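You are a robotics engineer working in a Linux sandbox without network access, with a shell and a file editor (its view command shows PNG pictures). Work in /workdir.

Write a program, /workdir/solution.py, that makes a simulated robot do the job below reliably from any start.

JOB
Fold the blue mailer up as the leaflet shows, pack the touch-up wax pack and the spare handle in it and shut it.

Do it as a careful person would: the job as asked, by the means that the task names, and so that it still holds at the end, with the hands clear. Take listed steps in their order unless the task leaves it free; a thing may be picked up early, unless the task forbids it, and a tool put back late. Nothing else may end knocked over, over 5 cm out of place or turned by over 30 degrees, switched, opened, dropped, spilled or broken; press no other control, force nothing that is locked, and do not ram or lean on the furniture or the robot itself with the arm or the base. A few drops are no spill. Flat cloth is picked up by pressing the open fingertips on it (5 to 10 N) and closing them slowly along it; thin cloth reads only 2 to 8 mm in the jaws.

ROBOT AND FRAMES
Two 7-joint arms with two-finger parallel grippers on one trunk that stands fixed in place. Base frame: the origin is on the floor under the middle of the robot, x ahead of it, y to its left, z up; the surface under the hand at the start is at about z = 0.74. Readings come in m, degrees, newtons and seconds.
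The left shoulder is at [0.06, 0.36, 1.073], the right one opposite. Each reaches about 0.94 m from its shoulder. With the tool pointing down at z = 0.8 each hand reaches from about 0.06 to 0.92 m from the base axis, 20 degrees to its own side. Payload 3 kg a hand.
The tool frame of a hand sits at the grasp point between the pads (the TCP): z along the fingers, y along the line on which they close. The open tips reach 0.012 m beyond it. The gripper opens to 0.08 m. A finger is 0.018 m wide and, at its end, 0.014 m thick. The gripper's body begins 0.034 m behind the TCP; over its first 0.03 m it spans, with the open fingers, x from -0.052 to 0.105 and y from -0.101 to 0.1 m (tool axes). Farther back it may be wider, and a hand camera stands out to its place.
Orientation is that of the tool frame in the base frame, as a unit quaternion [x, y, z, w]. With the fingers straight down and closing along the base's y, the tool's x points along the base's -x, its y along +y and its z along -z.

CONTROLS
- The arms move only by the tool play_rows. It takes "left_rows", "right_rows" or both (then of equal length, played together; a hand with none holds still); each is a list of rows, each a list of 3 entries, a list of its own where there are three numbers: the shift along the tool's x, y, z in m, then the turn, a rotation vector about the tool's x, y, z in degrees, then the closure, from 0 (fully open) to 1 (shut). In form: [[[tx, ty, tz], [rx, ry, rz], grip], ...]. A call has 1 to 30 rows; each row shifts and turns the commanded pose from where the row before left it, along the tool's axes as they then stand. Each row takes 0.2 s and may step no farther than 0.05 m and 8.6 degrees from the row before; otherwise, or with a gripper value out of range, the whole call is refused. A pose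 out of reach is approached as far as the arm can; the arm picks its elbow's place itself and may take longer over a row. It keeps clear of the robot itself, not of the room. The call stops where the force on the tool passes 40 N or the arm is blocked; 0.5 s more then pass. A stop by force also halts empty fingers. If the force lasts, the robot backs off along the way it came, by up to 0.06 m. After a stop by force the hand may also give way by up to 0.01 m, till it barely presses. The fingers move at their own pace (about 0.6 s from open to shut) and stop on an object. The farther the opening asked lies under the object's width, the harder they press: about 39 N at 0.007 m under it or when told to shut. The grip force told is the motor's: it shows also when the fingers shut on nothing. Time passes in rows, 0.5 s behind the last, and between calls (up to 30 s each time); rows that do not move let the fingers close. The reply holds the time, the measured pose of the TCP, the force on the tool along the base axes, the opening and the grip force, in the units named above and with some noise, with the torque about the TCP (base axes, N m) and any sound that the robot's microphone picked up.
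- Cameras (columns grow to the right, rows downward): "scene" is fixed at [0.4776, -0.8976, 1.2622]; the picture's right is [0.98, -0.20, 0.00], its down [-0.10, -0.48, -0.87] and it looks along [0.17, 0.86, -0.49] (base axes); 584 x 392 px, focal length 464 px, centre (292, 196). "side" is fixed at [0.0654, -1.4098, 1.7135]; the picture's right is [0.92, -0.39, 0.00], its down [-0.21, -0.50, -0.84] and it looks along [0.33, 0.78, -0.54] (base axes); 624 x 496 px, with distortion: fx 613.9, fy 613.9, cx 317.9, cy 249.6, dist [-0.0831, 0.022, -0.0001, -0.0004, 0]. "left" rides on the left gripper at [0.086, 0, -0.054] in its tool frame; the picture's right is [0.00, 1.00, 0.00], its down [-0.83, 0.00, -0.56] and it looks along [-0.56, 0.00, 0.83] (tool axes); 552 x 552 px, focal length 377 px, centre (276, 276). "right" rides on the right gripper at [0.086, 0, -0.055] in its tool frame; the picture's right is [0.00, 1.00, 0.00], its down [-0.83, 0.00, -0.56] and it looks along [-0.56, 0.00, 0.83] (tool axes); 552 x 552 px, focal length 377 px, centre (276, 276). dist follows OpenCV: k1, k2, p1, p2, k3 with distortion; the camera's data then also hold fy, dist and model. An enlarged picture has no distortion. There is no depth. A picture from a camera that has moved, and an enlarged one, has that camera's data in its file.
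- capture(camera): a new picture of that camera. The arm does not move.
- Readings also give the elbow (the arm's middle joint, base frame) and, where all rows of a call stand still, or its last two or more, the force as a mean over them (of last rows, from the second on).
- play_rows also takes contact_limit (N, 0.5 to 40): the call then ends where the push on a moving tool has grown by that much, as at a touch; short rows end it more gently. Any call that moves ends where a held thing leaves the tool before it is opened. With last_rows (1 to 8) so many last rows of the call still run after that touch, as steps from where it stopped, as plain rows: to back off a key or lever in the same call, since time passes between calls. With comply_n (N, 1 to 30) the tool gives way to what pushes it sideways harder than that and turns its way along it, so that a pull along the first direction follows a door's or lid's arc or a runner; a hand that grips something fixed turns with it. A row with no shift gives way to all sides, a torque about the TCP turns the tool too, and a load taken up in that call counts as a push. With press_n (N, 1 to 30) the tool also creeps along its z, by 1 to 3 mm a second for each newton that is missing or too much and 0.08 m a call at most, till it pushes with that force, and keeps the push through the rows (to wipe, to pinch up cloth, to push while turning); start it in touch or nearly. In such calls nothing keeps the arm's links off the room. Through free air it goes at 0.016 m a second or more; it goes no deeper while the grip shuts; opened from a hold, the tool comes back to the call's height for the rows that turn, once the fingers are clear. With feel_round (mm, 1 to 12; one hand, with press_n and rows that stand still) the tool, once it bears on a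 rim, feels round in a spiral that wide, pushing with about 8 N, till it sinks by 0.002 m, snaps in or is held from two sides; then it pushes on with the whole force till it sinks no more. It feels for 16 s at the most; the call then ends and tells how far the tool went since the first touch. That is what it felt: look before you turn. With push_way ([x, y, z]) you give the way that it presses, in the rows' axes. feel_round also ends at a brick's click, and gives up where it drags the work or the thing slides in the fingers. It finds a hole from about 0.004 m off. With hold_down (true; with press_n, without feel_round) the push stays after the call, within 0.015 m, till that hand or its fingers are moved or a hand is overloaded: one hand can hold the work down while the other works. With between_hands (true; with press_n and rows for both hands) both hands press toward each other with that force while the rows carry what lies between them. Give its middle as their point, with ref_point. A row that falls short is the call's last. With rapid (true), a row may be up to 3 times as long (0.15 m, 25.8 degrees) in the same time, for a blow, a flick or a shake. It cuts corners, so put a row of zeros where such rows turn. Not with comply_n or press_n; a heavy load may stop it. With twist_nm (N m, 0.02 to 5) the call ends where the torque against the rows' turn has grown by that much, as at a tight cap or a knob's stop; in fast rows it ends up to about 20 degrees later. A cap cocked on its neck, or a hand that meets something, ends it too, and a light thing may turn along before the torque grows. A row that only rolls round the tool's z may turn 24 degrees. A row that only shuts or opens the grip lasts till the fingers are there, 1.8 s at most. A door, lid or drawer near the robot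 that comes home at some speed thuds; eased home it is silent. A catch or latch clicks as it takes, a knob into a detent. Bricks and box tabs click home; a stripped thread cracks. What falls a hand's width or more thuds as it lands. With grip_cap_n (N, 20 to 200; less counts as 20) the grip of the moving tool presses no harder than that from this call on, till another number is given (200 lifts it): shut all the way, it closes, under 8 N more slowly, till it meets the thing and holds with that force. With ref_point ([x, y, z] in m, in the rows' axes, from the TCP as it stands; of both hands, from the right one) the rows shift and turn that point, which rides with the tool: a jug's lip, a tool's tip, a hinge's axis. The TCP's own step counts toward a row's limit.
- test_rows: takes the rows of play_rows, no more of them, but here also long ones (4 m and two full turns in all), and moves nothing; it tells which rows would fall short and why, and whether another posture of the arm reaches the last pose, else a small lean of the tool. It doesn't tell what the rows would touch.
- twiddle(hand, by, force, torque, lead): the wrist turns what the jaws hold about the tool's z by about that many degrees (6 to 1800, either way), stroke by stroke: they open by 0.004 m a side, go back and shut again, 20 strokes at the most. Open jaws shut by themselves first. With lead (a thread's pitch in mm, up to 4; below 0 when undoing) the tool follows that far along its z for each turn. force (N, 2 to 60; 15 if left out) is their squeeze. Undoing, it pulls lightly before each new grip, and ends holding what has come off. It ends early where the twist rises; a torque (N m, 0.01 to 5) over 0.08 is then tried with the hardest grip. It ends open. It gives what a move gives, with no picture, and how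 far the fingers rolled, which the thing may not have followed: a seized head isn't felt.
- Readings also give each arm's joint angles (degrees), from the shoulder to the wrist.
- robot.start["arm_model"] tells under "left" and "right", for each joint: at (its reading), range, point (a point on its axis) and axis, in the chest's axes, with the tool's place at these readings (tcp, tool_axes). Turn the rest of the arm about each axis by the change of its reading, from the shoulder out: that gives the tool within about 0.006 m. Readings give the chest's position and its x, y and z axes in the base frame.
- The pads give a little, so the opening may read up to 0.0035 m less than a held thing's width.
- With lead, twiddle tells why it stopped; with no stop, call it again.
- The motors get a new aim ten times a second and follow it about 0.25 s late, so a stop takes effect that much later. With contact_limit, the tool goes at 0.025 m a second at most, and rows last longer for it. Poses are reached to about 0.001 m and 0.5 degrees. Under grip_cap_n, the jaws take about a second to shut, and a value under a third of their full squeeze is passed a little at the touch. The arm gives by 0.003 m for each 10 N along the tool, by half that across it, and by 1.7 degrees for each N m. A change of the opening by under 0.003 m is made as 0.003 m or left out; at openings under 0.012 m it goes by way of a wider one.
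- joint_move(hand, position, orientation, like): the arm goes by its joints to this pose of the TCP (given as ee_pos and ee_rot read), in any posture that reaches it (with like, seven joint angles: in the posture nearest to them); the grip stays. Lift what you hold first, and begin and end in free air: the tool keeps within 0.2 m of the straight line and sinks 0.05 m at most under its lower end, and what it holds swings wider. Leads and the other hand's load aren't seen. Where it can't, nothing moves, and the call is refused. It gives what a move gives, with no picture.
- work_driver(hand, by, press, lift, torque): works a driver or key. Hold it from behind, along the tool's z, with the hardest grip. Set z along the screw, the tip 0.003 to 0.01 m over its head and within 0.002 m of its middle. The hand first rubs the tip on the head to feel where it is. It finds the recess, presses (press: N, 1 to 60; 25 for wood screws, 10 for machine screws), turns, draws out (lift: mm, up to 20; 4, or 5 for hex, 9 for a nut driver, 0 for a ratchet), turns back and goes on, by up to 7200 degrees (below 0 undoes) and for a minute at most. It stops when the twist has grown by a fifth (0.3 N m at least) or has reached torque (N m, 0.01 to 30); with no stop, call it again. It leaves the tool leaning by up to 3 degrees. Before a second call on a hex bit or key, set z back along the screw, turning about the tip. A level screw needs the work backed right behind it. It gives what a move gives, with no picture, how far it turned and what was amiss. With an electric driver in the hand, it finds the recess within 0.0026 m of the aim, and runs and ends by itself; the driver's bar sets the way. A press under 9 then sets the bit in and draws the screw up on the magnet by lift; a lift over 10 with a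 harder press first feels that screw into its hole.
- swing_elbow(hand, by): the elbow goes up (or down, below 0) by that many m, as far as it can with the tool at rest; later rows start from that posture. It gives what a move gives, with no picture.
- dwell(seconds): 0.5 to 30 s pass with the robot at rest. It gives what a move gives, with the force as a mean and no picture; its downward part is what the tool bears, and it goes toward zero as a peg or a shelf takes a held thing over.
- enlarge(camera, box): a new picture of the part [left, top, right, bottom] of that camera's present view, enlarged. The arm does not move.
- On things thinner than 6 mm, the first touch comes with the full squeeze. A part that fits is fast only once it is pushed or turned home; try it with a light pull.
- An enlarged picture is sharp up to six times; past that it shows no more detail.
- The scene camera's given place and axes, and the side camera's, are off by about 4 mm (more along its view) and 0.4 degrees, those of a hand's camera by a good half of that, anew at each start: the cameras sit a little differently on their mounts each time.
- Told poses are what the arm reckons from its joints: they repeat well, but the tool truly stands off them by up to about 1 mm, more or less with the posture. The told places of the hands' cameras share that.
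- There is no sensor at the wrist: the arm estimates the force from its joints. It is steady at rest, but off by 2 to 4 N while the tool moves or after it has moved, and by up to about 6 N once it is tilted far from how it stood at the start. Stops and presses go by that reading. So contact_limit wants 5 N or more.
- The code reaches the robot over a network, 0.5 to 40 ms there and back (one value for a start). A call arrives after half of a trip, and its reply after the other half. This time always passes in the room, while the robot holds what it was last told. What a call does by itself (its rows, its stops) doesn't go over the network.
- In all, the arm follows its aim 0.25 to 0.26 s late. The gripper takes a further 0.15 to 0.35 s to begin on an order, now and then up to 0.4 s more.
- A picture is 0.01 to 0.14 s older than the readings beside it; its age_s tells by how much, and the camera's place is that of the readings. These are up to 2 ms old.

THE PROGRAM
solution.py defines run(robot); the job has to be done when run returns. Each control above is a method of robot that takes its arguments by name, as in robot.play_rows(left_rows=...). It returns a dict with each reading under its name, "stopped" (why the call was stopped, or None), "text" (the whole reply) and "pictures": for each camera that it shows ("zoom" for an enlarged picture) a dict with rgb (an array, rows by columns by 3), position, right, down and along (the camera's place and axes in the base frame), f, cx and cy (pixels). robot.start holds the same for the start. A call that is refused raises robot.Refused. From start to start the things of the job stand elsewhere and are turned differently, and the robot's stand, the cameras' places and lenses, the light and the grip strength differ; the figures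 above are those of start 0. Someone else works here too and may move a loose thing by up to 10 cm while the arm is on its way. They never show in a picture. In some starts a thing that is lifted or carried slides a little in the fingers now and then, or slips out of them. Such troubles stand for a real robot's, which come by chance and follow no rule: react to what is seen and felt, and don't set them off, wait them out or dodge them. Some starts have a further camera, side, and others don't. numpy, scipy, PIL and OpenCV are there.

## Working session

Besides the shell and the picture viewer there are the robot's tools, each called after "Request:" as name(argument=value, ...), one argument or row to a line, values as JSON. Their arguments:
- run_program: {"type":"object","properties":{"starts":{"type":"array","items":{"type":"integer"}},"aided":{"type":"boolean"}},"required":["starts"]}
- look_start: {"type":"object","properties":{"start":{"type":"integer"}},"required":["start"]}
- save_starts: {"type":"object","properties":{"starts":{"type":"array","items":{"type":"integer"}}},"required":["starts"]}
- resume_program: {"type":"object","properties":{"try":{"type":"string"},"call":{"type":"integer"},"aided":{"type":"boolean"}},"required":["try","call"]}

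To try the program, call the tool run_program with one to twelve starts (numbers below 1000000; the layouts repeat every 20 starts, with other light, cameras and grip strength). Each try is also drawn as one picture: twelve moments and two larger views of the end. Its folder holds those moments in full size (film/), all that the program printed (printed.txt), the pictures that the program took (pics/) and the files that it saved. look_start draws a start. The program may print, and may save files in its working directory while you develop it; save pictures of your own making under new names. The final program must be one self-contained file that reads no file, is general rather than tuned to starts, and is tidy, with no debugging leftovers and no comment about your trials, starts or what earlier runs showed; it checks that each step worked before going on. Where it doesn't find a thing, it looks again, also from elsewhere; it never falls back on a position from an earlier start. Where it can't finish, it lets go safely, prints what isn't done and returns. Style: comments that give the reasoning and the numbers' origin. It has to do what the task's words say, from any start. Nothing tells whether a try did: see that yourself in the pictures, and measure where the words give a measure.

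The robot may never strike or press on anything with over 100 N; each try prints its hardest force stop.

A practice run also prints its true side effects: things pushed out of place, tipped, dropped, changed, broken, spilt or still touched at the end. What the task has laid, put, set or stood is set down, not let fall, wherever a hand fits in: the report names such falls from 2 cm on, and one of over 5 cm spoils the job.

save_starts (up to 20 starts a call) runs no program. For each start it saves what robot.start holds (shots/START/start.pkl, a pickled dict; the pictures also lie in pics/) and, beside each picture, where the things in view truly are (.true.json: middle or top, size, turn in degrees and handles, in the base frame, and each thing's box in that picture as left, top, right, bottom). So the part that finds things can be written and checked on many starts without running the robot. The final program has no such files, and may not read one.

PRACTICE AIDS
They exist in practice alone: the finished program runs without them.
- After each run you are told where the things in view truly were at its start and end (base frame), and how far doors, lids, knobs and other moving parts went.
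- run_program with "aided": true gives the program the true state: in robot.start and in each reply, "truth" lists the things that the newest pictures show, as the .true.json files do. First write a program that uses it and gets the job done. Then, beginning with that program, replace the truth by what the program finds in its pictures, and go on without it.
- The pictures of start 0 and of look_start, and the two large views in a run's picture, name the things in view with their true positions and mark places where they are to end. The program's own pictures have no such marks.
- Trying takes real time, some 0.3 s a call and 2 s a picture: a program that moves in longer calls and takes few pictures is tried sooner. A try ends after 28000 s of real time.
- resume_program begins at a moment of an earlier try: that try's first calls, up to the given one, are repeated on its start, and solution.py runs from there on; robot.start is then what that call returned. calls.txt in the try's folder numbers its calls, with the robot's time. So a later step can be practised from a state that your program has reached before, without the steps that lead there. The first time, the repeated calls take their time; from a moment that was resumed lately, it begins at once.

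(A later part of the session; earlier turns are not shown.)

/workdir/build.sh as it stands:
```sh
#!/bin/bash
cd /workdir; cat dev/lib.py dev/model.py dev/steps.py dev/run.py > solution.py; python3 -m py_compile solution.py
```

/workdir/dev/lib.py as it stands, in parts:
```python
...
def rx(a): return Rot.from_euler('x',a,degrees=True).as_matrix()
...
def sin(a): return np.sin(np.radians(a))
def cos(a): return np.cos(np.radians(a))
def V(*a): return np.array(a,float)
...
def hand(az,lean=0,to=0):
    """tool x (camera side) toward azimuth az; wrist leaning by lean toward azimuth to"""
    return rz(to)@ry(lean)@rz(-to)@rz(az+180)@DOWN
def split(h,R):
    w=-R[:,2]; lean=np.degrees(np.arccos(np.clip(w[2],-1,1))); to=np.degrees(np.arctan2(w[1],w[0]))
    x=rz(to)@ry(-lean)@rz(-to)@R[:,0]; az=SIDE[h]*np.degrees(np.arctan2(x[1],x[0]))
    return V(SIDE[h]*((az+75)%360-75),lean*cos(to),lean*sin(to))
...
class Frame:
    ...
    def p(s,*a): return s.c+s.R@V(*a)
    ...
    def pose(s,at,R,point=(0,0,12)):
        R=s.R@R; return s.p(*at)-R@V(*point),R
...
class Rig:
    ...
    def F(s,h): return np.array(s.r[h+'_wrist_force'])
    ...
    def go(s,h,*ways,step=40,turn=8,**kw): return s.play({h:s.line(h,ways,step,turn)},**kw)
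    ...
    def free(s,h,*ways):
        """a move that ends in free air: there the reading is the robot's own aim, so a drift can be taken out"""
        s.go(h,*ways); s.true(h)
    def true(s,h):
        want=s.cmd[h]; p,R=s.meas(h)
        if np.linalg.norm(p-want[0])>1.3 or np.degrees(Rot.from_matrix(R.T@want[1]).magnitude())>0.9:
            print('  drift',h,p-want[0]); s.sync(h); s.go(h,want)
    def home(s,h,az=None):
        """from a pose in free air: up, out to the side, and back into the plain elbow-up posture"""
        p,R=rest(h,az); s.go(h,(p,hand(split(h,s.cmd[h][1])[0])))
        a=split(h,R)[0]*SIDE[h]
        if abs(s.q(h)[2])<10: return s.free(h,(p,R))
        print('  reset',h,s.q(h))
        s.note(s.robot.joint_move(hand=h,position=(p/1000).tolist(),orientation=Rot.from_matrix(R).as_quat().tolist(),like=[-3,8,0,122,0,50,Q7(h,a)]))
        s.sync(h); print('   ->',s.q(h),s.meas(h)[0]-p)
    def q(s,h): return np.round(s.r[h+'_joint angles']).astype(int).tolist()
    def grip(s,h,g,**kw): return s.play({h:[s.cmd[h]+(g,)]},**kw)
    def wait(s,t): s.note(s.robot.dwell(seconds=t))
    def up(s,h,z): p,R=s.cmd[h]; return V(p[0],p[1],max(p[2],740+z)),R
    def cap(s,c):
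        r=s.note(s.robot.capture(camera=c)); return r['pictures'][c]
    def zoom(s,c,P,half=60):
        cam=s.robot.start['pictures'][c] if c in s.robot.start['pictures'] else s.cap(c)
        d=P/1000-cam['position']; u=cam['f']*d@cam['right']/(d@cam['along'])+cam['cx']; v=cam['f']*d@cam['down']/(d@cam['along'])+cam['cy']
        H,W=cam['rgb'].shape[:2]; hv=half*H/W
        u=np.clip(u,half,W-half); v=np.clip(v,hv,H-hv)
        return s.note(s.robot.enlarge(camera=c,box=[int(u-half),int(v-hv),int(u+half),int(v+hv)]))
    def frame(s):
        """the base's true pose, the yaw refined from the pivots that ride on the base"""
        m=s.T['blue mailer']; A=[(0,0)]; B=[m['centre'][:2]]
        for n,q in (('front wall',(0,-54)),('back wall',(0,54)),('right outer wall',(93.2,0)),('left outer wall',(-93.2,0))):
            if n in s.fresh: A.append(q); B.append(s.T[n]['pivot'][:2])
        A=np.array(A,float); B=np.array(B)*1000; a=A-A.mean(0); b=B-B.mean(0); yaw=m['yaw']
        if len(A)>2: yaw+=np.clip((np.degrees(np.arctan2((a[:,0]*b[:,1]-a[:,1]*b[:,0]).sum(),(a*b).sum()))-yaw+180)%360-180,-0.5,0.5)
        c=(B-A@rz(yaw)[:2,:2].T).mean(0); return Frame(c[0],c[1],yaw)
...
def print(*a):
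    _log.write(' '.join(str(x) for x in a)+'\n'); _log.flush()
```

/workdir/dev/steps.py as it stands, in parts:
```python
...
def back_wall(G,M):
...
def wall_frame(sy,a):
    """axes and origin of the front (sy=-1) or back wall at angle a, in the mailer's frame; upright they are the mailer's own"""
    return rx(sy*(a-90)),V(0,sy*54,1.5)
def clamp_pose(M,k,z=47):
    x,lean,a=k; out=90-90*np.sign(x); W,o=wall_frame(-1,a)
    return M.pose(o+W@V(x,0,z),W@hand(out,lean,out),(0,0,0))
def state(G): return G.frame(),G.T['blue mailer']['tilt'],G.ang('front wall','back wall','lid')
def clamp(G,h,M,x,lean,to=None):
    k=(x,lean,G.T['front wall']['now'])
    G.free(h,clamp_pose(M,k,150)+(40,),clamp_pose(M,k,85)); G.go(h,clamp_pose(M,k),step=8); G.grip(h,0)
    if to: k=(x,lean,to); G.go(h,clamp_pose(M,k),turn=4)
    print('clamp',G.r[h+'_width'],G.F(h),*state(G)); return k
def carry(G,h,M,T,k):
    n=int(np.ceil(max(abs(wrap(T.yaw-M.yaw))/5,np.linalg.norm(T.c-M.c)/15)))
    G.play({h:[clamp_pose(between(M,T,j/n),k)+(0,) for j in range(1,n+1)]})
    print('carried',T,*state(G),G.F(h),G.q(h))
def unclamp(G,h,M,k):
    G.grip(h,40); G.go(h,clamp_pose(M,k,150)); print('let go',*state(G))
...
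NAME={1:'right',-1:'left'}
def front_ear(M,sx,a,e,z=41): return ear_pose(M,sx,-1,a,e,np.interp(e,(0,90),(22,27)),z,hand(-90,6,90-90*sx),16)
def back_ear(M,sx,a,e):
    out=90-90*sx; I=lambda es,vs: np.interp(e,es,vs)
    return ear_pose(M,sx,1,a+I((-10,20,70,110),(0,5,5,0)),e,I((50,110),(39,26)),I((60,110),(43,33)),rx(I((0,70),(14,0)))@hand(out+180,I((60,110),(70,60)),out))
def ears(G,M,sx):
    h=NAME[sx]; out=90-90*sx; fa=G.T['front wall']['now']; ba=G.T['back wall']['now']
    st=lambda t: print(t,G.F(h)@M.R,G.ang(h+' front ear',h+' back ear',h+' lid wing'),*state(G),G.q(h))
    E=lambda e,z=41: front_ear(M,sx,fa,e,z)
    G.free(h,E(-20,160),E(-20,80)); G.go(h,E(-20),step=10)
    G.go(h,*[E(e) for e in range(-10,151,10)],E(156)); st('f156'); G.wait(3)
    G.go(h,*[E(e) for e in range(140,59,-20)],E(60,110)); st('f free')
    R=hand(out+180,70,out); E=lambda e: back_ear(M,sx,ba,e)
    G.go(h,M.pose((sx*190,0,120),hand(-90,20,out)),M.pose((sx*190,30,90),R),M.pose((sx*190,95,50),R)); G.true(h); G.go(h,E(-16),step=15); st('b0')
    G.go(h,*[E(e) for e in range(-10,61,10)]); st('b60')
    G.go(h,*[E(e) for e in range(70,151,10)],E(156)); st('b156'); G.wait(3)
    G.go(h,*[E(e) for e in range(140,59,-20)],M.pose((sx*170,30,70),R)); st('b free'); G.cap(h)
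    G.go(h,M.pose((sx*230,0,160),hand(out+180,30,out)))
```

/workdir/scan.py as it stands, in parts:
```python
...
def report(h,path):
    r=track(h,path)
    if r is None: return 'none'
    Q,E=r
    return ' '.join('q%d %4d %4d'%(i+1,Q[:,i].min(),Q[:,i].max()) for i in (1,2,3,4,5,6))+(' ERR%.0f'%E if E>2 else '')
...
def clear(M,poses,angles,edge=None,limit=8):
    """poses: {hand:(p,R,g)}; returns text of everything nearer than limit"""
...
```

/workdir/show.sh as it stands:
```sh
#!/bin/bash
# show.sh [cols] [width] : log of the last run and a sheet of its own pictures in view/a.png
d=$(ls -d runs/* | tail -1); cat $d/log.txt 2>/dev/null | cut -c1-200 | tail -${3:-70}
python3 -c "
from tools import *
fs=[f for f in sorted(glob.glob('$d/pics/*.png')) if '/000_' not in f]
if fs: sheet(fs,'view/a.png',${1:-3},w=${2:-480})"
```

```bash
cd /workdir && cat scan.py tools.py kin.py; ls; ls tries 2>/dev/null | tail -5
```

```text
"""offline: joint comfort of pose paths"""
from kin import *
exec(open('/workdir/dev/lib.py').read().split('_log=')[0]); exec(open('/workdir/dev/steps.py').read())
def track(h,path):
    A=ARM[h]; p,R=path[0][:2]; q=A.q0.copy()
    o=split(h,R); q[6]=np.radians(np.clip(SIDE[h]*o[0]-165,-200,110)*(1 if h=='left' else 1))
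    best=None
    for s in A.solve(p/1000,R):
        c=abs(s[2])+abs(s[4])*0.5+abs(s[0])*0.3
        if best is None or c<best[0]: best=(c,s)
    if best is None: return None
    q=best[1]; Q=[q]; E=0
    for w in path[1:]:
        q,e=A.ik(w[0]/1000,w[1],q,14); Q.append(q); E=max(E,e)
    return np.degrees(Q),E
def report(h,path):
    r=track(h,path)
    if r is None: return 'none'
    Q,E=r
    return ' '.join('q%d %4d %4d'%(i+1,Q[:,i].min(),Q[:,i].max()) for i in (1,2,3,4,5,6))+(' ERR%.0f'%E if E>2 else '')
exec(open('/workdir/dev/model.py').read())
from scipy.spatial import cKDTree
def _box(x,y,z,d=5):
    g=[np.linspace(a,b,max(2,int(abs(b-a)/d)+1)) for a,b in (x,y,z)]; P=np.stack(np.meshgrid(*g,indexing='ij'),-1)
    m=np.ones(P.shape[:3],bool); m[1:-1,1:-1,1:-1]=False; return P[m]
def parts(g):
    o={}
    f=np.vstack([_box((-9,9),(0,np.interp(z,(-34,-20,0,12),(26,26,15,14))),(z,z),3) for z in np.arange(-34,12.1,2)])
    o['f+']=f+V(0,g/2,0); o['f-']=f*V(1,-1,1)-V(0,g/2,0)
    o['body']=np.vstack([_box((-w,w),(-102,102),(z,z)) for z,w in zip(np.linspace(-34,-103,12),np.linspace(18,28,12))])
    o['box']=_box((-52,-30),(-17,17),(-44,-82))
    o['cam']=np.vstack([_box((-12,12),(-13,13),(-12,12))@ry(34).T+V(92,0,-64)]+[_box((-5,5),(-6,6),(-5,5))+V(28,0,-92)+t*V(52,0,20) for t in np.linspace(0,1,7)])
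    o['link']=np.vstack([[(44*cos(a),44*sin(a),z) for a in range(0,360,12) for z in range(-260,-100,10)],_box((-25,25),(-88,-44),(-110,-150),10)])
    return o
def _pp(P,poly):
    A=np.array(poly); B=np.roll(A,-1,0); d=B-A; q=P[:,None,:2]-A
    t=np.clip((q*d).sum(-1)/np.maximum((d*d).sum(-1),1e-9),0,1); e=np.linalg.norm(q-t[...,None]*d,axis=-1).min(1)
    with np.errstate(all='ignore'): ins=(((A[:,1]>P[:,1:2])!=(B[:,1]>P[:,1:2]))&(P[:,:1]<A[:,0]+(P[:,1:2]-A[:,1])/d[:,1]*d[:,0])).sum(1)%2==1
    return np.hypot(np.where(ins,0,e),P[:,2])-1.5
def clear(M,poses,angles,edge=None,limit=8):
    """poses: {hand:(p,R,g)}; returns text of everything nearer than limit"""
    out=[]; C={h:{k:v@R.T+p for k,v in parts(g).items()} for h,(p,R,g) in poses.items()}; PL=placed(angles)
    for h in C:
        for k,P in C[h].items():
            Q=M.inv(P)
            for n,(R,t) in PL.items():
                d=_pp((Q-t)@R,PANELS[n][3]).min()
                if d<limit: out.append('%s.%s/%s %.0f'%(h[0],k,n if isinstance(n,str) else n[0]+'+-'[n[1]<0],d))
            if edge:
                d=np.where((P[:,0]>edge)&(P[:,2]<740),-1,np.hypot(np.maximum(edge-P[:,0],0),np.maximum(P[:,2]-740,0))).min()
                if d<limit: out.append('%s.%s/TABLE %.0f'%(h[0],k,d))
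    if len(C)==2:
        b=min((cKDTree(P).query(Q)[0].min(),k,j) for k,P in C['left'].items() for j,Q in C['right'].items()); out.append('L.%s-R.%s %.0f'%(b[1],b[2],b[0]))
    return '; '.join(out)
def armclear(M,h,pose,angles):
    r=track(h,[pose])
    if r is None: return 'noIK'
    _,_,P,A=ARM[h].fk(np.radians(r[0][0])); P=P*1000; w=P[5]; e=P[3]
    j7=pose[0]-pose[1][:,2]*210
    S=np.array([w+(e-w)*t for t in np.linspace(0,1,12)]+[w+A[5]*60,w-A[5]*60,(w+j7)/2,j7]); Q=M.inv(S)
    b=min((_pp((Q-t)@R,PANELS[n][3]).min()-62,str(n)) for n,(R,t) in placed(angles).items())
    return 'arm/%s %.0f'%(b[1],b[0])
"""offline helpers (development only)"""
import cv2,json,glob,numpy as np,os,sys
def load(png):
    c=json.load(open(png[:-4]+'.json'))
    c={k:(np.array(v) if isinstance(v,list) else v) for k,v in c.items()}
    c['rgb']=cv2.imread(png)[:,:,::-1].copy()
    return c
def project(c,P):
    d=np.asarray(P)-c['position']
    z=d@c['along']; x=d@c['right']/z; y=d@c['down']/z
    if 'dist' in c:
        k1,k2,p1,p2,k3=c['dist']; r2=x*x+y*y; f=1+k1*r2+k2*r2*r2+k3*r2**3
        x,y=x*f+2*p1*x*y+p2*(r2+2*x*x),y*f+p1*(r2+2*y*y)+2*p2*x*y
    return np.stack([c['f']*x+c['cx'],c.get('fy',c['f'])*y+c['cy']],-1)
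def rectify(c,org,yaw,xs,ys,z):
    X,Y=np.meshgrid(xs,ys); a=np.radians(yaw)
    P=np.stack([org[0]+X*np.cos(a)-Y*np.sin(a),org[1]+X*np.sin(a)+Y*np.cos(a),X*0+z],-1)
    uv=(project(c,P)-0.5).astype(np.float32)
    return cv2.remap(c['rgb'],uv[...,0],uv[...,1],cv2.INTER_LINEAR)
def last():
    return sorted(glob.glob('runs/*'))[-1]
def sheet(files,out,cols=3,w=None):
    ims=[cv2.imread(f) for f in files]
    H=max(i.shape[0] for i in ims);W=max(i.shape[1] for i in ims)
    T=[]
    for f,i in zip(files,ims):
        t=np.zeros((H,W,3),np.uint8); t[:i.shape[0],:i.shape[1]]=i
        if w: t=cv2.resize(t,(w,int(H*w/W)),interpolation=cv2.INTER_AREA)
        cv2.putText(t,os.path.basename(f)[:-4],(4,16),0,0.55,(0,255,255),1); T.append(t)
    while len(T)%cols: T.append(T[0]*0)
    cv2.imwrite(out,np.vstack([np.hstack(T[i:i+cols]) for i in range(0,len(T),cols)]))
"""offline kinematics and clearance checks (development only)"""
import numpy as np,pickle
from scipy.spatial.transform import Rotation as Rot
_S=pickle.load(open('/workdir/shots/17/start.pkl','rb')); AM=_S['arm_model']; CH=np.array(_S['chest position'])
def _rot(a,t):
    K=np.array([[0,-a[2],a[1]],[a[2],0,-a[0]],[-a[1],a[0],0]]); return np.eye(3)+np.sin(t)*K+(1-np.cos(t))*K@K
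class Arm:
    def __init__(s,h):
        m=AM[h]; s.q0=np.radians(m['at']); s.lim=np.radians(m['range']); s.pt=np.array(m['point'])+CH
        s.ax=np.array(m['axis']); s.ax/=np.linalg.norm(s.ax,axis=1)[:,None]; s.tcp=np.array(m['tcp'])+CH; s.R0=Rot.from_matrix(np.array(m['tool_axes']).T).as_matrix()
    def fk(s,q):
        R=np.eye(3); t=np.zeros(3); P=[];A=[]
        for i in range(7):
            p=R@s.pt[i]+t; a=R@s.ax[i]; P.append(p);A.append(a); Q=_rot(a,q[i]-s.q0[i]); R=Q@R; t=Q@(t-p)+p
        return R@s.tcp+t,R@s.R0,np.array(P),np.array(A)
    def ik(s,p,R,q,n=60):
        q=q.copy(); mid=s.lim.mean(1); half=(s.lim[:,1]-s.lim[:,0])/2
        for it in range(n):
            x,Q,P,A=s.fk(q); e=np.r_[p-x,0.3*Rot.from_matrix(R@Q.T).as_rotvec()]
            J=np.vstack([np.cross(A,x-P).T,0.3*A.T]); Ji=J.T@np.linalg.inv(J@J.T+1e-4*np.eye(6))
            u=(q-mid)/half; g=-0.25*u**7; g[2]-=0.03*q[2]
            dq=Ji@e+((np.eye(7)-np.linalg.pinv(J)@J)@g if it<n-8 else 0); dq*=min(1,0.15/max(1e-9,abs(dq).max()))
            q=np.clip(q+dq,s.lim[:,0],s.lim[:,1])
        x,Q,P,A=s.fk(q); return q,np.linalg.norm(p-x)*1000+np.degrees(Rot.from_matrix(R@Q.T).magnitude())*3
    def solve(s,p,R):
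        out=[]
        for q7 in (-150,-60,20,100):
            q=s.q0.copy(); q[6]=np.radians(q7); q,e=s.ik(p,R,q,90)
            if e<1 and not any(abs(q-o).max()<0.3 for o in out): out.append(q)
        return out
ARM={h:Arm(h) for h in('left','right')}
__pycache__
build.sh
dev
geo.py
kin.py
pics
runs
scan.py
shots
show.sh
solution.py
start0
tools.py
view
```

View /workdir/start0/pics/000_scene.png

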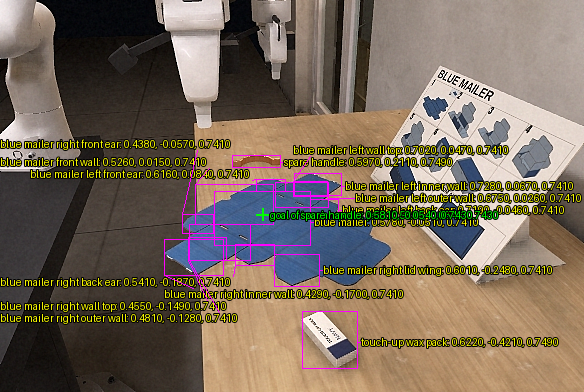

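```bash
cd /workdir && ls runs | tail -8; ls runs/027_start19 runs/027_start19/pics; cat runs/027_start19/log.txt | cut -c1-200; cat runs/027_start19/calls.txt | cut -c1-110 | tail -90; ls view; nproc; free -g
```

```text
020_start19
021_start19
022_start19
023_start19
024_start19
025_start19
026_start19
027_start19
runs/027_start19:
calls.txt
film
film.png
log.txt
pics
printed.txt
solution.py

runs/027_start19/pics:
035_side.json
035_side.png
055_side.json
055_side.png
067_side.json
067_side.png
087_side.json
087_side.png
088_zoom.json
088_zoom.png
097_side.json
097_side.png
107_side.json
107_side.png
124_side.json
124_side.png
125_zoom.json
125_zoom.png
128_left.json
128_left.png
129_side.json
129_side.png
  drift left [ 1.8 -0.3 -1. ]
press 8.5 [-5.8 -1.7 16.9] -0.4 [25, 37, 5, 120, 12, 20, -76]
64 [ 1.2  0.2 -1.9] [-5.7 -1.9 17.6] bw=52 l=16 tf=4 (530.0 -58.8 3.3) 0 [4, 5, 19, 146, 92, 46, 36]
free [ 0.5 -0.9 -1.4] [-4.8 -1.9 16.1] bw=20 l=4 tf=1 (530.0 -58.8 3.3) 0 [-5, 16, 8, 148, 80, 45, 23]
clamp 0.0029 [0.7 0.  0.3] (530.0 -56.8 3.3) fw=78
carried (705.0 -100.0 10.0) (705.0 -100.8 9.8) 11 [-0.7  1.5 -0.2] [9, 53, 10, 82, -10, 47, -167]
  drift right [0.8 1.2 1.1]
press 8.5 [-6.2 -4.1 20.5] 0.9 [33, 30, -5, 133, 8, 17, 11]
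under [ 1.  -0.4 -1.1] [-6.2 -2.3 19.8] bw=18 l=3 tf=1 low=-0 lbe=0 (705.2 -101.3 9.8) 0 [-11, 38, 26, 118, 70, 30, 44]
88 [ 0.8  0.7 -1. ] [-6.5 -2.2 20.5] bw=78 l=13 tf=1 low=-0 lbe=0 (706.0 -102.1 9.8) 0 [-2, 36, 35, 105, 77, 30, 55]
slid [ 0.8  1.8 -0.9] [-6.  -2.7 20.5] bw=81 l=4 tf=1 low=-0 lbe=0 (706.0 -102.9 9.4) 0 [-1, 56, 34, 96, 83, 28, 37]
130 [ 1.   2.7 -2.4] [-4.6 -1.7 20.1] bw=124 l=4 tf=1 low=-1 lbe=0 (706.5 -104.6 8.9) 0 [14, 54, 24, 91, 68, 21, 61]
140 [-0.4  2.6 -1. ] [-3.8 -2.1 19.9] bw=134 l=5 tf=1 low=-0 lbe=-0 (707.0 -105.0 8.6) 0 [19, 54, 19, 89, 63, 21, 70]
146 [1.6 4.1 0.4] [-2.2 -3.4 19.1] bw=137 l=5 tf=1 low=-0 lbe=-2 (707.6 -107.7 8.1) 0 [22, 54, 16, 88, 60, 21, 74]
held [2.1 3.2 0. ] [-2.  -3.3 18.9] bw=137 l=5 tf=1 low=-0 lbe=-4 (707.6 -107.7 8.1) 0 [22, 54, 16, 88, 60, 21, 74]
free [ 1.7 -1.7 -1.4] [-1.6 -3.9 18. ] bw=78 l=4 tf=1 low=0 lbe=-1 (707.6 -107.3 7.9) 0 [-12, 55, 38, 103, 86, 36, 28]
clamp 0.0029 [1.  0.1 1.3] (708.0 -107.6 8.4) fw=90
carried (640.0 0.0 -90.0) (638.8 -0.2 -89.8) 0 [1.6 0.9 0.8] [43, 37, -11, 111, 12, 33, -66]
clamp 0.0029 [1.  0.4 2.1] (637.8 -2.4 -89.6) fw=90
f90 [-0.3 -2.  -1.4] [0.7 1.  1.9] lfe=80 lbe=-1 fw=89 bw=70 l=3? llw=0 (639.2 -3.6 -90.8) 0 [7, 36, 17, 116, -9, 28, 28]
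f145 [-1.5  0.5  0.2] [ 0.7 -0.3  1.5] lfe=134 lbe=-1 fw=90 bw=70 l=3? llw=0 (637.2 -2.4 -89.6) 0 [9, 37, 16, 114, -9, 28, 30]
f free [ 0.4  0.5 -0.8] [0.5 0.2 2.3] lfe=76 lbe=-1 fw=90 bw=70 l=3? llw=0 (637.2 -2.4 -89.6) 0 [3, 24, 20, 122, -5, 32, 25]
b0 [-0.4  1.7 -1.8] [0.2 0.9 1.4] lfe=76 lbe=2 fw=90 bw=70 l=3? llw=0 (637.2 -2.4 -89.6) 0 [-23, 64, 37, 89, 51, 51, 48]
b90 [-6.9  1.6  5.6] [ 7.4 -2.1  1.8] lfe=76 lbe=71 fw=90 bw=91 l=3? llw=18 (639.2 -7.2 -91.5) 0 [-22, 58, 38, 100, 54, 41, 45]
b145 [-2.7 -0.3  3.4] [ 4.4 -0.5  3.4] lfe=76 lbe=115 fw=90 bw=82 l=3? llw=81 (641.0 -7.2 -92.5) 0 [-19, 58, 38, 101, 54, 37, 46]
b free [ 1.1  0.6 -1.7] [ 0.7 -0.4  0.2] lfe=76 lbe=65 fw=90 bw=78 l=3? llw=45 (637.2 -2.6 -89.6) 0 [-32, 54, 38, 104, 54, 52, 41]
12 21.8 s play_rows
13 22.8 s play_rows
14 23.7 s play_rows
15 24.5 s play_rows
16 25.2 s play_rows
17 30.3 s play_rows
18 31.1 s play_rows
19 33.0 s play_rows
20 35.0 s play_rows
21 39.1 s play_rows
22 42.6 s dwell
23 45.0 s play_rows
24 46.1 s play_rows
25 46.1 s capture
26 49.1 s play_rows
27 49.8 s play_rows
28 50.5 s play_rows
29 57.2 s play_rows
30 58.2 s play_rows
31 59.1 s play_rows
32 60.0 s play_rows
33 60.8 s play_rows
34 61.5 s play_rows
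35 62.2 s play_rows
36 64.8 s play_rows
37 66.7 s play_rows
38 71.3 s play_rows
39 73.4 s play_rows
40 74.8 s play_rows
41 74.8 s capture
42 76.7 s play_rows
43 77.4 s play_rows
44 81.0 s play_rows
45 82.5 s play_rows
46 83.8 s play_rows
47 87.0 s play_rows
48 88.1 s play_rows
49 89.3 s play_rows
50 89.4 s capture
51 94.7 s play_rows
52 96.3 s play_rows
53 97.0 s play_rows
54 97.9 s play_rows
55 98.9 s play_rows
56 99.6 s play_rows
57 100.3 s play_rows
58 101.1 s play_rows
59 103.8 s play_rows
60 104.9 s play_rows
61 109.0 s play_rows
62 111.2 s play_rows
63 113.1 s play_rows
64 115.1 s play_rows
65 116.4 s play_rows
66 116.4 s capture
67 116.5 s enlarge
68 121.0 s dwell
69 124.2 s play_rows
70 126.2 s play_rows
71 127.6 s play_rows
72 129.7 s play_rows
73 132.9 s play_rows
74 132.9 s capture
75 138.2 s play_rows
76 139.6 s play_rows
77 141.1 s play_rows
78 142.5 s play_rows
79 147.0 s play_rows
80 148.1 s play_rows
81 149.3 s play_rows
82 149.3 s capture
83 151.1 s play_rows
84 152.6 s play_rows
85 154.1 s play_rows
86 156.8 s play_rows
87 158.2 s play_rows
88 160.9 s play_rows
89 162.6 s play_rows
90 166.2 s dwell
91 168.1 s play_rows
92 174.0 s play_rows
93 175.5 s play_rows
94 178.3 s play_rows
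95 180.0 s play_rows
96 180.0 s capture
97 180.1 s enlarge
98 183.6 s dwell
99 185.6 s play_rows
100 185.6 s capture
101 185.6 s capture
a.png
b.png
c.png
hand.png
leaf.png
rect.png
sc0.png
sc12.png
sc18.png
sc6.png
2
               total        used        free      shared  buff/cache   available
Mem:               3           0           3           0           0           3
Swap:              0           0           0
```

View /workdir/view/leaf.png

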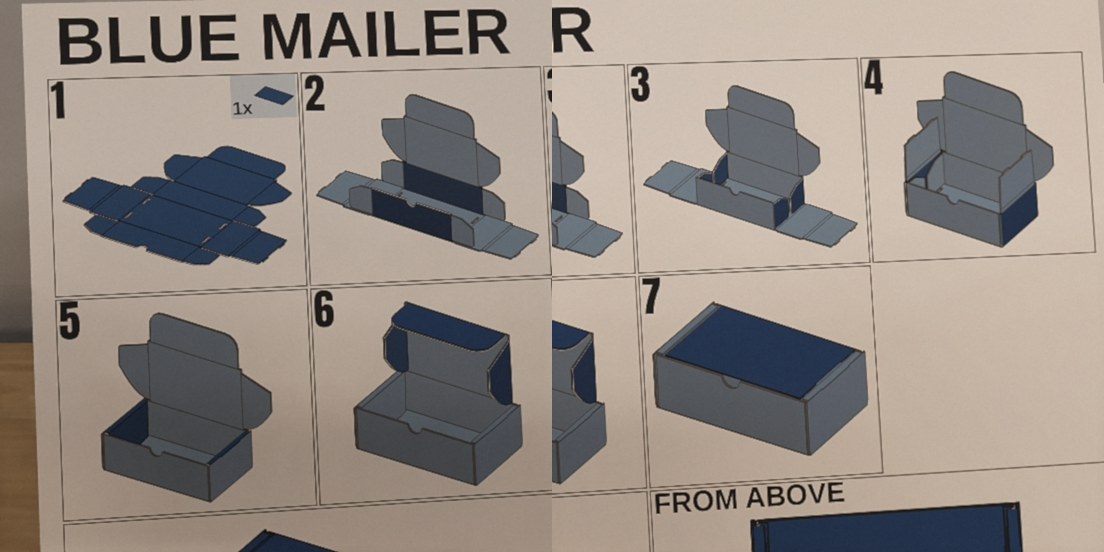

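View /workdir/runs/027_start19/pics/125_zoom.png

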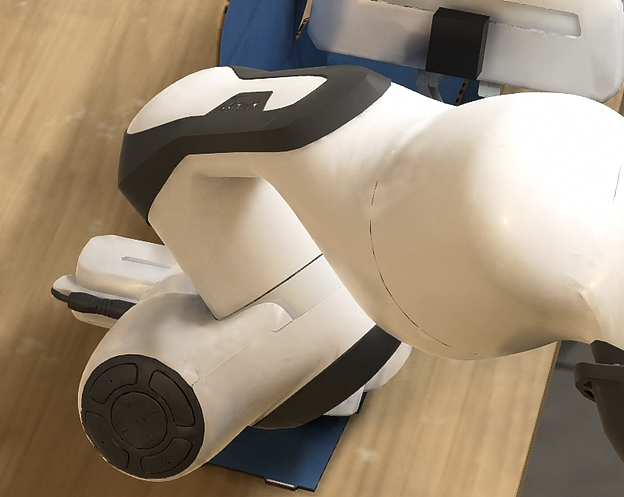

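```bash
cd /workdir && python3 - <<'E'
import re
s=open('dev/steps.py').read()
a=s.index('def back_ear'); b=s.index('def ears')
s=s[:a]+'''def back_ear(M,sx,a,e):
    """the rear finger of a part-open hand sweeps the ear, so that the camera stays in front of the wing"""
    out=90-90*sx; I=lambda es,vs: np.interp(e,es,vs); W,o=wall_frame(1,a+I((-10,20,70,110),(0,5,5,0)))
    g=I((70,110),(36,0)); r=I((50,110),(38,27)); R=rx(I((0,70),(8,4)))@hand(out+180,I((70,120),(68,58)),out)
    d=V(sx*cos(e),-sin(e),0); n=V(sx*sin(e),cos(e),0); rear=np.sign(R[1,1])
    corner=V(9,rear*(g/2+I((80,100),(0,14))),12)
    return M.pose(o+W@(V(sx*90,0,I((60,110),(43,35)))+r*d+1.5*n),W@R,corner)+(g,)
'''+s[b:]
open('dev/steps.py','w').write(s)
E
cat > /tmp/c.py <<'E'
import sys; sys.path.insert(0,'/workdir')
from scan import *
M=Frame(640,0,-90)
for ba in (72,84):
  for e in (-16,0,20,40,60,75,90,110,130,156):
    ang={'front':89,'back':ba+np.interp(e,(-10,20,70,110),(0,5,5,0)),'lid':4,('front ear',-1):78,('back ear',-1):max(e,0)}
    print(ba,e,clear(M,{'right' if 0 else 'left':back_ear(M,-1,ba,e)},ang,490,9))
E
python3 /tmp/c.py
```

```text
72 -16 l.box/inner- 5; l.box/TABLE 4
72 0 l.f-/back ear- -0; l.box/inner- 6; l.box/TABLE 7
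72 20 l.f-/back ear- -0; l.box/inner- 8
72 40 l.f-/back ear- -0
72 60 l.f-/back ear- 0
72 75 l.f+/front ear- 2; l.f-/back ear- -0
72 90 l.f+/front ear- -1; l.f+/back ear- 5; l.f-/back ear- -0
72 110 l.f+/back ear- 5; l.f-/back ear- -0
72 130 l.f+/back ear- 9; l.f-/back ear- 0; l.body/wing- 3
72 156 l.f-/back 1; l.f-/back ear- 0; l.f-/wing- 9; l.body/wing- 1
84 -16 l.box/inner- 3; l.box/TABLE 6
84 0 l.f-/back ear- -0; l.box/inner- 4; l.box/TABLE 7
84 20 l.f-/back ear- 0; l.box/inner- 3; l.box/TABLE 6
84 40 l.f-/back ear- 0; l.box/inner- 4; l.box/TABLE 7
84 60 l.f+/front ear- 9; l.f-/back ear- 0; l.box/inner- 4; l.box/TABLE 7
84 75 l.f+/front ear- -1; l.f-/back ear- -0; l.box/inner- 4; l.box/TABLE 7
84 90 l.f+/front ear- -1; l.f+/back ear- 5; l.f-/back ear- -0; l.box/inner- 8
84 110 l.f+/front ear- 4; l.f+/back ear- 5; l.f-/back ear- -0
84 130 l.f+/front ear- 4; l.f+/back ear- 9; l.f-/back ear- -0; l.body/wing- 3
84 156 l.f-/back 1; l.f-/back ear- 0; l.f-/wing- 9; l.body/wing- 1
```

```bash
cd /workdir && python3 - <<'E'
s=open('dev/steps.py').read()
s=s.replace("I((60,110),(43,35)))+r*d","I((60,120),(44,31)))+r*d")
a=s.index('def ears')
s=s[:a]+'''def ears(G,M,sx):
    h=NAME[sx] if M.yaw>0 else NAME[sx]; out=90-90*sx; fa=G.T['front wall']['now']; ba=G.T['back wall']['now']
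    st=lambda t: print(t,G.F(h)@M.R,G.ang(h+' front ear',h+' back ear',h+' lid wing'),*state(G),G.q(h))
    E=lambda e,z=41: front_ear(M,sx,fa,e,z)
    G.free(h,E(-20,160),E(-20,80)); G.go(h,E(-20),step=10)
    G.go(h,*[E(e) for e in range(-10,151,10)],E(156)); st('f156'); G.wait(3)
    G.go(h,*[E(e) for e in range(140,59,-20)],E(60,110)); st('f free')
    R=hand(out+180,68,out); E=lambda e: back_ear(M,sx,ba,e)
    G.go(h,M.pose((sx*190,0,120),hand(-90,20,out))+(36,),M.pose((sx*190,30,90),R),M.pose((sx*190,62,50),R)); G.true(h); G.go(h,E(-16),step=15); st('b0')
    G.go(h,*[E(e) for e in range(-10,71,10)]); st('b70')
    G.go(h,*[E(e) for e in range(75,116,5)]); st('b115')
    G.go(h,*[E(e) for e in range(120,151,10)],E(156)); st('b156'); G.wait(3)
    G.go(h,*[E(e)[:2] for e in range(140,100,-15)],M.pose((sx*170,25,60),R)); st('b free'); G.cap(h)
    G.go(h,M.pose((sx*230,0,160),hand(out+180,30,out)))
'''
open('dev/steps.py','w').write(s)
E
cat > dev/run.py <<'E'
def run(robot):
    G=Rig(robot); G.cap('side'); M=G.frame()
    back_wall(G,M); G.home('left',180); G.cap('side'); M=G.frame(); print(*state(G))
    G.go('right',M.pose((-120,-170,180),hand(-90)),M.pose((35,-120,180),hand(0))); print(*state(G))
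    E=Frame(640,0,-90)
    k=clamp(G,'right',M,35,0); carry(G,'right',M,E,k); unclamp(G,'right',E,k); G.cap('side'); M=G.frame()
    k=clamp(G,'right',M,62,25,88); M=G.frame(); ears(G,M,-1); unclamp(G,'right',M,k); G.home('right',-180); G.home('left',180); G.cap('side'); M=G.frame()
    G.zoom('side',M.p(0,0,50),90)
E
./build.sh
```

```text
(no output)
```

Request:
resume_program(
  try="027_start19",
  call=50,
  aided=true,
)

```text
start 19: the program ran to its end; ended at 206 s after 62 calls; force stops 0; side effects: none; picture: runs/028_start19/film.png
truly, at the start (base frame, m): blue mailer middle [0.681, -0.153, 0.741], turned 5.0 degrees; touch-up wax pack middle [0.759, -0.361, 0.749], turned -13.0 degrees; blue mailer inside top [0.681, -0.149, 0.743], turned 5.0 degrees; spare handle middle [0.811, 0.333, 0.749], turned 105.0 degrees; blue mailer tuck flap middle [0.658, 0.093, 0.741], turned to -0.0 degrees (shut 90.0, open 0.0); blue mailer lid middle [0.665, 0.014, 0.741], turned to -0.0 degrees (shut 90.0, open 0.0); blue mailer left front ear middle [0.576, -0.246, 0.741], turned to -0.0 degrees (shut 90.0, open 0.0); blue mailer right lid wing middle [0.769, 0.024, 0.741], turned to 0.0 degrees (shut 90.0, open 0.0); blue mailer left lid wing middle [0.561, 0.004, 0.741], turned to 0.0 degrees (shut 90.0, open 0.0); blue mailer left wall top middle [0.524, -0.168, 0.741], turned to -0.0 degrees (shut 90.0, open 0.0); blue mailer left inner wall middle [0.491, -0.171, 0.741], turned to -0.0 degrees (shut 90.0, open 0.0); blue mailer front wall middle [0.689, -0.237, 0.741], turned to 0.0 degrees (shut 90.0, open 0.0); blue mailer left outer wall middle [0.558, -0.164, 0.741], turned to -0.0 degrees (shut 90.0, open 0.0); blue mailer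 back wall middle [0.673, -0.068, 0.741], turned to -0.0 degrees (shut 90.0, open 0.0); blue mailer right back ear middle [0.786, -0.059, 0.741], turned to 0.0 degrees (shut 90.0, open 0.0); blue mailer left back ear middle [0.56, -0.081, 0.741], turned to 0.0 degrees (shut 90.0, open 0.0)
truly, at the end (base frame, m): blue mailer middle [0.639, 0.0, 0.741], turned -90.0 degrees; touch-up wax pack middle [0.759, -0.361, 0.749], turned -13.0 degrees; blue mailer inside top [0.643, 0.0, 0.743], turned -90.0 degrees; spare handle middle [0.811, 0.333, 0.749], turned 105.0 degrees; blue mailer right inner wall middle [0.639, -0.191, 0.742], turned to -0.0 degrees (shut 90.0, open 0.0); blue mailer left inner wall middle [0.638, 0.191, 0.742], turned to 0.3 degrees (shut 90.0, open 0.0); blue mailer left lid wing middle [0.717, 0.105, 0.853], turned to 0.0 degrees (shut 90.0, open 0.0); blue mailer right lid wing middle [0.717, -0.104, 0.853], turned to 0.1 degrees (shut 90.0, open 0.0); blue mailer right wall top middle [0.639, -0.158, 0.742], turned to 0.0 degrees (shut 90.0, open 0.0); blue mailer left wall top middle [0.638, 0.158, 0.742], turned to 0.3 degrees (shut 90.0, open 0.0); blue mailer right front ear middle [0.578, -0.113, 0.77], turned to -0.2 degrees (shut 90.0, open 0.0); blue mailer right back ear middle [0.703, -0.113, 0.769], turned to -6.6 degrees (shut 90.0, open 0.0); blue mailer right outer wall middle [0.639, -0.124, 0.742], turned to 0.6 degrees (shut 90.0, open 0.0); blue mailer left outer wall middle [0.639, 0.124, 0.742], turned to 0.0 degrees (shut 90.0, open 0.0); blue mailer left front ear middle [0.6, 0.093, 0.775], turned to 82.0 degrees (shut 90.0, open 0.0); blue mailer left back ear middle [0.677, 0.093, 0.776], turned to 82.5 degrees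 (shut 90.0, open 0.0)
truly, parts that move: blue mailer tuck flap turns from 90 (shut) to 0 (open) degrees: -0 at the start, -0 to 3.9 on the way, 0.8 at the end; blue mailer lid turns from 90 (shut) to 0 (open) degrees: -0 at the start, -0 to 16.3 on the way, 4.2 at the end; blue mailer left front ear turns from 90 (shut) to 0 (open) degrees: -0 at the start, -0.2 to 144.4 on the way, 82 at the end; blue mailer right lid wing turns from 90 (shut) to 0 (open) degrees: 0 at the start, 0 to 0.1 on the way, 0.1 at the end; blue mailer left lid wing turns from 90 (shut) to 0 (open) degrees: 0 at the start, 0 to 0 on the way, 0 at the end; blue mailer left wall top turns from 90 (shut) to 0 (open) degrees: -0 at the start, -0.3 to 0.3 on the way, 0.3 at the end; blue mailer left inner wall turns from 90 (shut) to 0 (open) degrees: -0 at the start, -0.1 to 0.3 on the way, 0.3 at the end; blue mailer front wall turns from 90 (shut) to 0 (open) degrees: 0 at the start, 0 to 88.1 on the way, 76 at the end
```

```bash
cd /workdir && ./show.sh 3 480
```

```text
  drift right [ 1.  -0.6  0.9]
press 8.5 [-7.2 -4.4 22.7] 0.9 [33, 30, -5, 134, 8, 16, 11]
  drift left [-1.3 -0.6  0.7]
under [ 1.  -0.6 -1.9] [-7.8 -2.4 23.7] bw=18 l=3 tf=1 low=-0 lbe=0 (706.0 -100.2 9.3) 0 [-11, 38, 26, 118, 70, 30, 44]
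88 [-0.6 -0.8 -1.7] [-6.6 -2.6 23.7] bw=78 l=13 tf=1 low=-0 lbe=0 (706.5 -101.9 8.8) 0 [-2, 37, 34, 105, 76, 30, 56]
slid [-0.3  1.4 -1.5] [-6.  -2.4 22.3] bw=83 l=4 tf=1 low=0 lbe=0 (706.5 -101.9 8.8) 0 [-2, 55, 34, 97, 83, 28, 38]
130 [ 1.5  2.1 -1.7] [-4.4 -1.8 21.2] bw=126 l=4 tf=1 low=-0 lbe=0 (707.1 -103.6 8.4) 0 [13, 55, 25, 91, 70, 21, 60]
140 [-0.3  3.8 -0.8] [-4.8 -2.2 21.7] bw=135 l=5 tf=1 low=0 lbe=-0 (707.0 -103.8 8.5) 0 [18, 54, 21, 89, 65, 21, 68]
146 [0.1 5.  3. ] [-3.3 -2.5 21. ] bw=137 l=5 tf=1 low=-0 lbe=-3 (708.1 -105.8 7.9) 0 [20, 54, 18, 88, 62, 21, 72]
151 [-3.1  6.1  7.8] [-2.9 -2.8 20.9] bw=140 l=5 tf=1 low=0 lbe=-6 (708.1 -105.8 7.9) 0 [22, 54, 17, 88, 60, 21, 74]
156 [-3.9  8.4 12.5] [-2.1 -3.2 20.7] bw=142 l=5 tf=1 low=0 lbe=-11 (708.3 -106.6 7.8) 0 [22, 55, 16, 87, 60, 21, 75]
held [-2.   5.6  9.1] [-2.6 -3.1 20.9] bw=145 l=5 tf=1 low=0 lbe=-20 (708.3 -106.6 7.8) 0 [22, 55, 16, 87, 60, 21, 75]
free [ 0.5 -2.7 -1.1] [-3.5 -3.8 21.8] bw=84 l=4 tf=1 low=-0 lbe=-7 (708.3 -105.3 7.9) 0 [-12, 55, 38, 103, 86, 35, 28]
(707.6 -105.0 8.0) 0 fw=76 bw=84 l=4
(707.6 -105.0 8.0) 0 fw=76 bw=84 l=4
  drift right [-0.5 -0.1  2.3]
clamp 0.0029 [ 0.1  0.  -0.6] (707.2 -104.6 8.4) 0 fw=75 bw=83 l=4
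carried (640.0 0.0 -90.0) (639.0 -0.4 -89.9) 1 fw=75 bw=82 l=4 [ 0.9  0.3 -0.9] [62, 39, -26, 120, 27, 14, -73]
let go (639.0 0.1 -90.0) 0 fw=75 bw=82 l=4
clamp 0.0029 [ 0.8  0.6 -0.5] (639.0 0.4 -89.9) 0 fw=88 bw=81 l=4
f156 [-0.5  2.4 -1.2] lfe=144 lbe=-7 llw=0 (637.2 0.6 -89.5) 0 fw=87 bw=79 l=4? [10, 36, 16, 116, -11, 25, 32]
f free [-0.3  1.7 -0.9] lfe=82 lbe=-7 llw=0 (638.2 0.0 -89.8) 0 fw=88 bw=79 l=4? [4, 24, 20, 124, -6, 30, 27]
  drift left [-0.1  1.7 -0.3]
b0 [ 0.4  0.6 -0.7] lfe=82 lbe=-7 llw=0 (638.8 0.6 -89.6) 0 fw=88 bw=78 l=4? [-24, 61, 36, 95, 53, 49, 46]
b70 [-1.6  3.3 -0.9] lfe=82 lbe=62 llw=0 (637.8 0.0 -89.8) 0 fw=88 bw=93 l=4? [-27, 58, 40, 106, 57, 43, 39]
b115 [-0.6 -0.6  0.3] lfe=82 lbe=110 llw=0 (639.2 -0.4 -90.4) 0 fw=87 bw=82 l=4? [-18, 55, 36, 102, 53, 40, 52]
b156 [ 0.1 -0.3  0. ] lfe=82 lbe=146 llw=0 (639.2 -0.4 -90.4) 0 fw=87 bw=76 l=4 [-15, 57, 35, 98, 51, 40, 55]
b free [ 2.1  1.3 -0.6] lfe=82 lbe=82 llw=0 (639.0 0.2 -90.0) 0 fw=88 bw=76 l=4? [-31, 54, 37, 105, 54, 50, 42]
let go (639.0 0.1 -90.0) 0 fw=76 bw=76 l=4
  reset right [30, 8, -34, 121, 6, 52, -99]
   -> [1, 7, -4, 121, 1, 52, -4] [0.  0.4 0.4]
  reset left [-15, 7, 12, 121, -2, 52, 88]
   -> [-4, 7, 1, 121, 0, 52, -3] [0.2 0.3 0.1]
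```

```bash
cd /workdir
cat >> dev/steps.py <<'E'
def side_face(sx,al,be,s):
    """point on the side strip's outer face, s along the inner wall, and the face's normal; al: outer wall, be: both top creases"""
    u=lambda a: V(sx*cos(a),0,sin(a)); n=u(al+be-90)
    return V(sx*93.2,0,1.5)+61.2*u(al)+6.7*u(al+be/2)+s*u(al+be)+1.5*n,n
def side_ramp(M,sx,al,s,lean):
    out=90-90*sx; R=hand(out+180,lean,out); at,n=side_face(sx,al,0,s)
    return M.pose(at+V(0,-8,0),R,(9*np.clip(8*n@R[:,0],-1,1),0,12))+(0,)
def side_roll(M,sx,al,be,s,lean,g=None):
    """the inner fingertip on the inner wall; with no g, the other one is on the outer wall"""
    out=90-90*sx; R=hand(-90,lean,out); at,n=side_face(sx,al,be,s); u=V(-sx*cos(lean),0,sin(lean))
    if g is None: g=(95.2-sx*at[0])/cos(lean)
    at=at-u*(g/2+7-7*np.clip(5*n@u,-1,1))
    return M.pose(at+V(0,-4,0),R)+(g,)
def roll_path(M,sx):
    I=np.interp
    A=[side_roll(M,sx,a,0,I(a,(30,90),(48,42)),40,I(a,(40,90),(0,44))) for a in range(28,89,4)]
    B=[side_roll(M,sx,90,b,I(b,(0,90),(42,38)),I(b,(0,90),(40,28)),I(b,(0,60),(44,52))) for b in range(0,90,6)]
    C=[side_roll(M,sx,90,b,I(b,(90,170),(38,34)),I(b,(90,170),(28,0))) for b in range(90,171,4)]
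    return A,B,C
def side_wall(G,M,sx,k):
    h=NAME[sx]; o=OTHER[h]; out=90-90*sx
    st=lambda t: print(t,G.F(h)@M.R,G.F(o)@M.R,G.ang(*[h+' '+n for n in ('outer wall','wall top','inner wall','front ear','back ear')]),*state(G),round(G.r[h+'_width']*1000,1),[l for l in G.r['text'].split('\n') if 'lick' in l or 'ound' in l])
    p,R=G.cmd[o]; G.go(o,(p+V(0,0,22),R),step=8); st('lifted')
    R=hand(out+180,38,out); P=lambda x,z: M.pose((sx*x,-20,z),R,(-9,0,12))+(0,)
    G.free(h,P(255,100),P(255,15)); G.go(h,P(255,2),P(216,2),step=8); G.zoom('side',M.p(sx*150,0,20),70)
    G.go(o,(p,G.cmd[o][1]),step=8); st('down')
    G.go(h,*[side_ramp(M,sx,a,np.interp(a,(10,60),(50,44)),np.interp(a,(5,60),(38,58))) for a in range(8,78,4)]); st('76'); G.wait(2)
    G.go(h,*[side_ramp(M,sx,a,44,55) for a in range(70,25,-8)],side_ramp(M,sx,26,85,50)); st('free')
    A,B,C=roll_path(M,sx); G.free(h,side_roll(M,sx,28,0,85,40,0)); G.go(h,*A); st('90')
    G.go(h,*B); st('b90'); G.cap(h)
    G.go(h,*C[:12]); st('b134'); G.go(h,*C[12:]); st('b170'); G.cap(h)
    G.go(h,M.pose((sx*90,-4,29),hand(-90))+(0,)); G.grip(h,0); st('pinched'); G.wait(1); G.grip(h,40); st('open')
    G.go(h,G.up(h,150)); st('end'); G.cap(h)
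E
cat > /tmp/c.py <<'E'
import sys; sys.path.insert(0,'/workdir')
from scan import *
M=Frame(640,0,-90); sx=1
base={'front':88,'back':76,'lid':4,**{(n,s):82 for n in('front ear','back ear') for s in(1,-1)}}
H=clamp_pose(M,(-62,25,88))+(3,)
def c(t,P,al,be): print(t,clear(M,{'right':P,'left':H},{**base,('outer',1):al,('top',1):be/2,('inner',1):be/2},490,6).replace('l.f+/front -2; ','').replace('l.f-/front -2; ',''),round(P[2]))
for a in (8,30,60,76): c(('ramp',a),side_ramp(M,sx,a,np.interp(a,(10,60),(50,44)),np.interp(a,(5,60),(38,58))),a,0)
A,B,C=roll_path(M,sx)
for a,P in list(zip(range(28,89,4),A))[::5]: c(('A',a),P,a,0)
for b,P in list(zip(range(0,90,6),B))[::4]: c(('B',b),P,90,b)
for b,P in list(zip(range(90,171,4),C))[::5]: c(('C',b),P,90,b)
print(report('right',A+B+C))
E
python3 /tmp/c.py; tail -2 runs/028_start19/calls.txt
```

```text
('ramp', 8) r.f+/inner+ -1; r.f-/inner+ -1; l.f+/front -0; l.f-/front -0; L.box-R.cam 202 0
('ramp', 30) r.f+/inner+ -1; r.f-/inner+ -1; l.f+/front -0; l.f-/front -0; L.box-R.cam 214 0
('ramp', 60) r.f+/inner+ -1; r.f-/inner+ -1; l.f+/front -0; l.f-/front -0; L.box-R.f- 175 0
('ramp', 76) r.f+/inner+ -1; r.f-/inner+ -1; l.f+/front -0; l.f-/front -0; L.box-R.f- 148 0
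('A', 28) r.f+/inner+ -1; l.f+/front -0; l.f-/front -0; L.box-R.body 196 0
('A', 48) r.f+/inner+ -1; l.f+/front -0; l.f-/front -0; L.box-R.body 182 7
('A', 68) r.f+/inner+ -0; l.f+/front -0; l.f-/front -0; L.box-R.body 162 25
('A', 88) r.f+/inner+ 0; l.f+/front -0; l.f-/front -0; L.box-R.body 135 42
('B', 0) r.f+/inner+ -0; l.f+/front -0; l.f-/front -0; L.box-R.f+ 131 44
('B', 24) r.f+/inner+ -0; l.f+/front -0; l.f-/front -0; L.box-R.body 110 47
('B', 48) r.f+/inner+ -0; l.f+/front -0; l.f-/front -0; L.box-R.body 88 50
('B', 72) r.f+/inner+ 0; r.f-/front ear+ 4; r.f-/outer+ 3; l.f+/front -0; l.f-/front -0; L.box-R.body 64 52
('C', 90) r.f+/inner+ 0; r.f-/front ear+ -1; r.f-/outer+ 0; l.f+/front -0; l.f-/front -0; L.box-R.body 53 51
('C', 110) r.f+/inner+ 0; r.f-/front ear+ -1; r.f-/outer+ 0; l.f+/front -0; l.f-/front -0; L.box-R.body 38 46
('C', 130) r.f+/inner+ -0; r.f-/front ear+ -1; r.f-/back ear+ 5; r.f-/outer+ 1; l.f+/front -0; l.f-/front -0; L.box-R.body 29 38
('C', 150) r.f+/inner+ 0; r.f-/front ear+ -1; r.f-/back ear+ 5; r.f-/outer+ 0; r.f-/top+ 4; l.f+/front -0; l.f-/front -0; L.box-R.body 27 27
('C', 170) r.f+/top+ 6; r.f+/inner+ 0; r.f-/front ear+ -1; r.f-/back ear+ 4; r.f-/outer+ 0; r.f-/top+ 1; l.f+/front -0; l.f-/front -0; L.box-R.body 23 16
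q2   30   41 q3  -13    1 q4  105  114 q5   16   63 q6   31   45 q7  -45   15
111 205.4 s capture
112 205.5 s enlarge
```

```bash
cd /workdir && cat > dev/run.py <<'E'
def run(robot):
    G=Rig(robot); G.cap('side'); M=G.frame()
    k=clamp(G,'left',M,-62,25,88); M=G.frame(); ears(G,M,1); G.cap('side'); M=G.frame()
    side_wall(G,M,1,k); G.home('right',-180); G.cap('side'); G.zoom('side',M.p(0,0,50),70)
E
./build.sh
```

```text
(no output)
```

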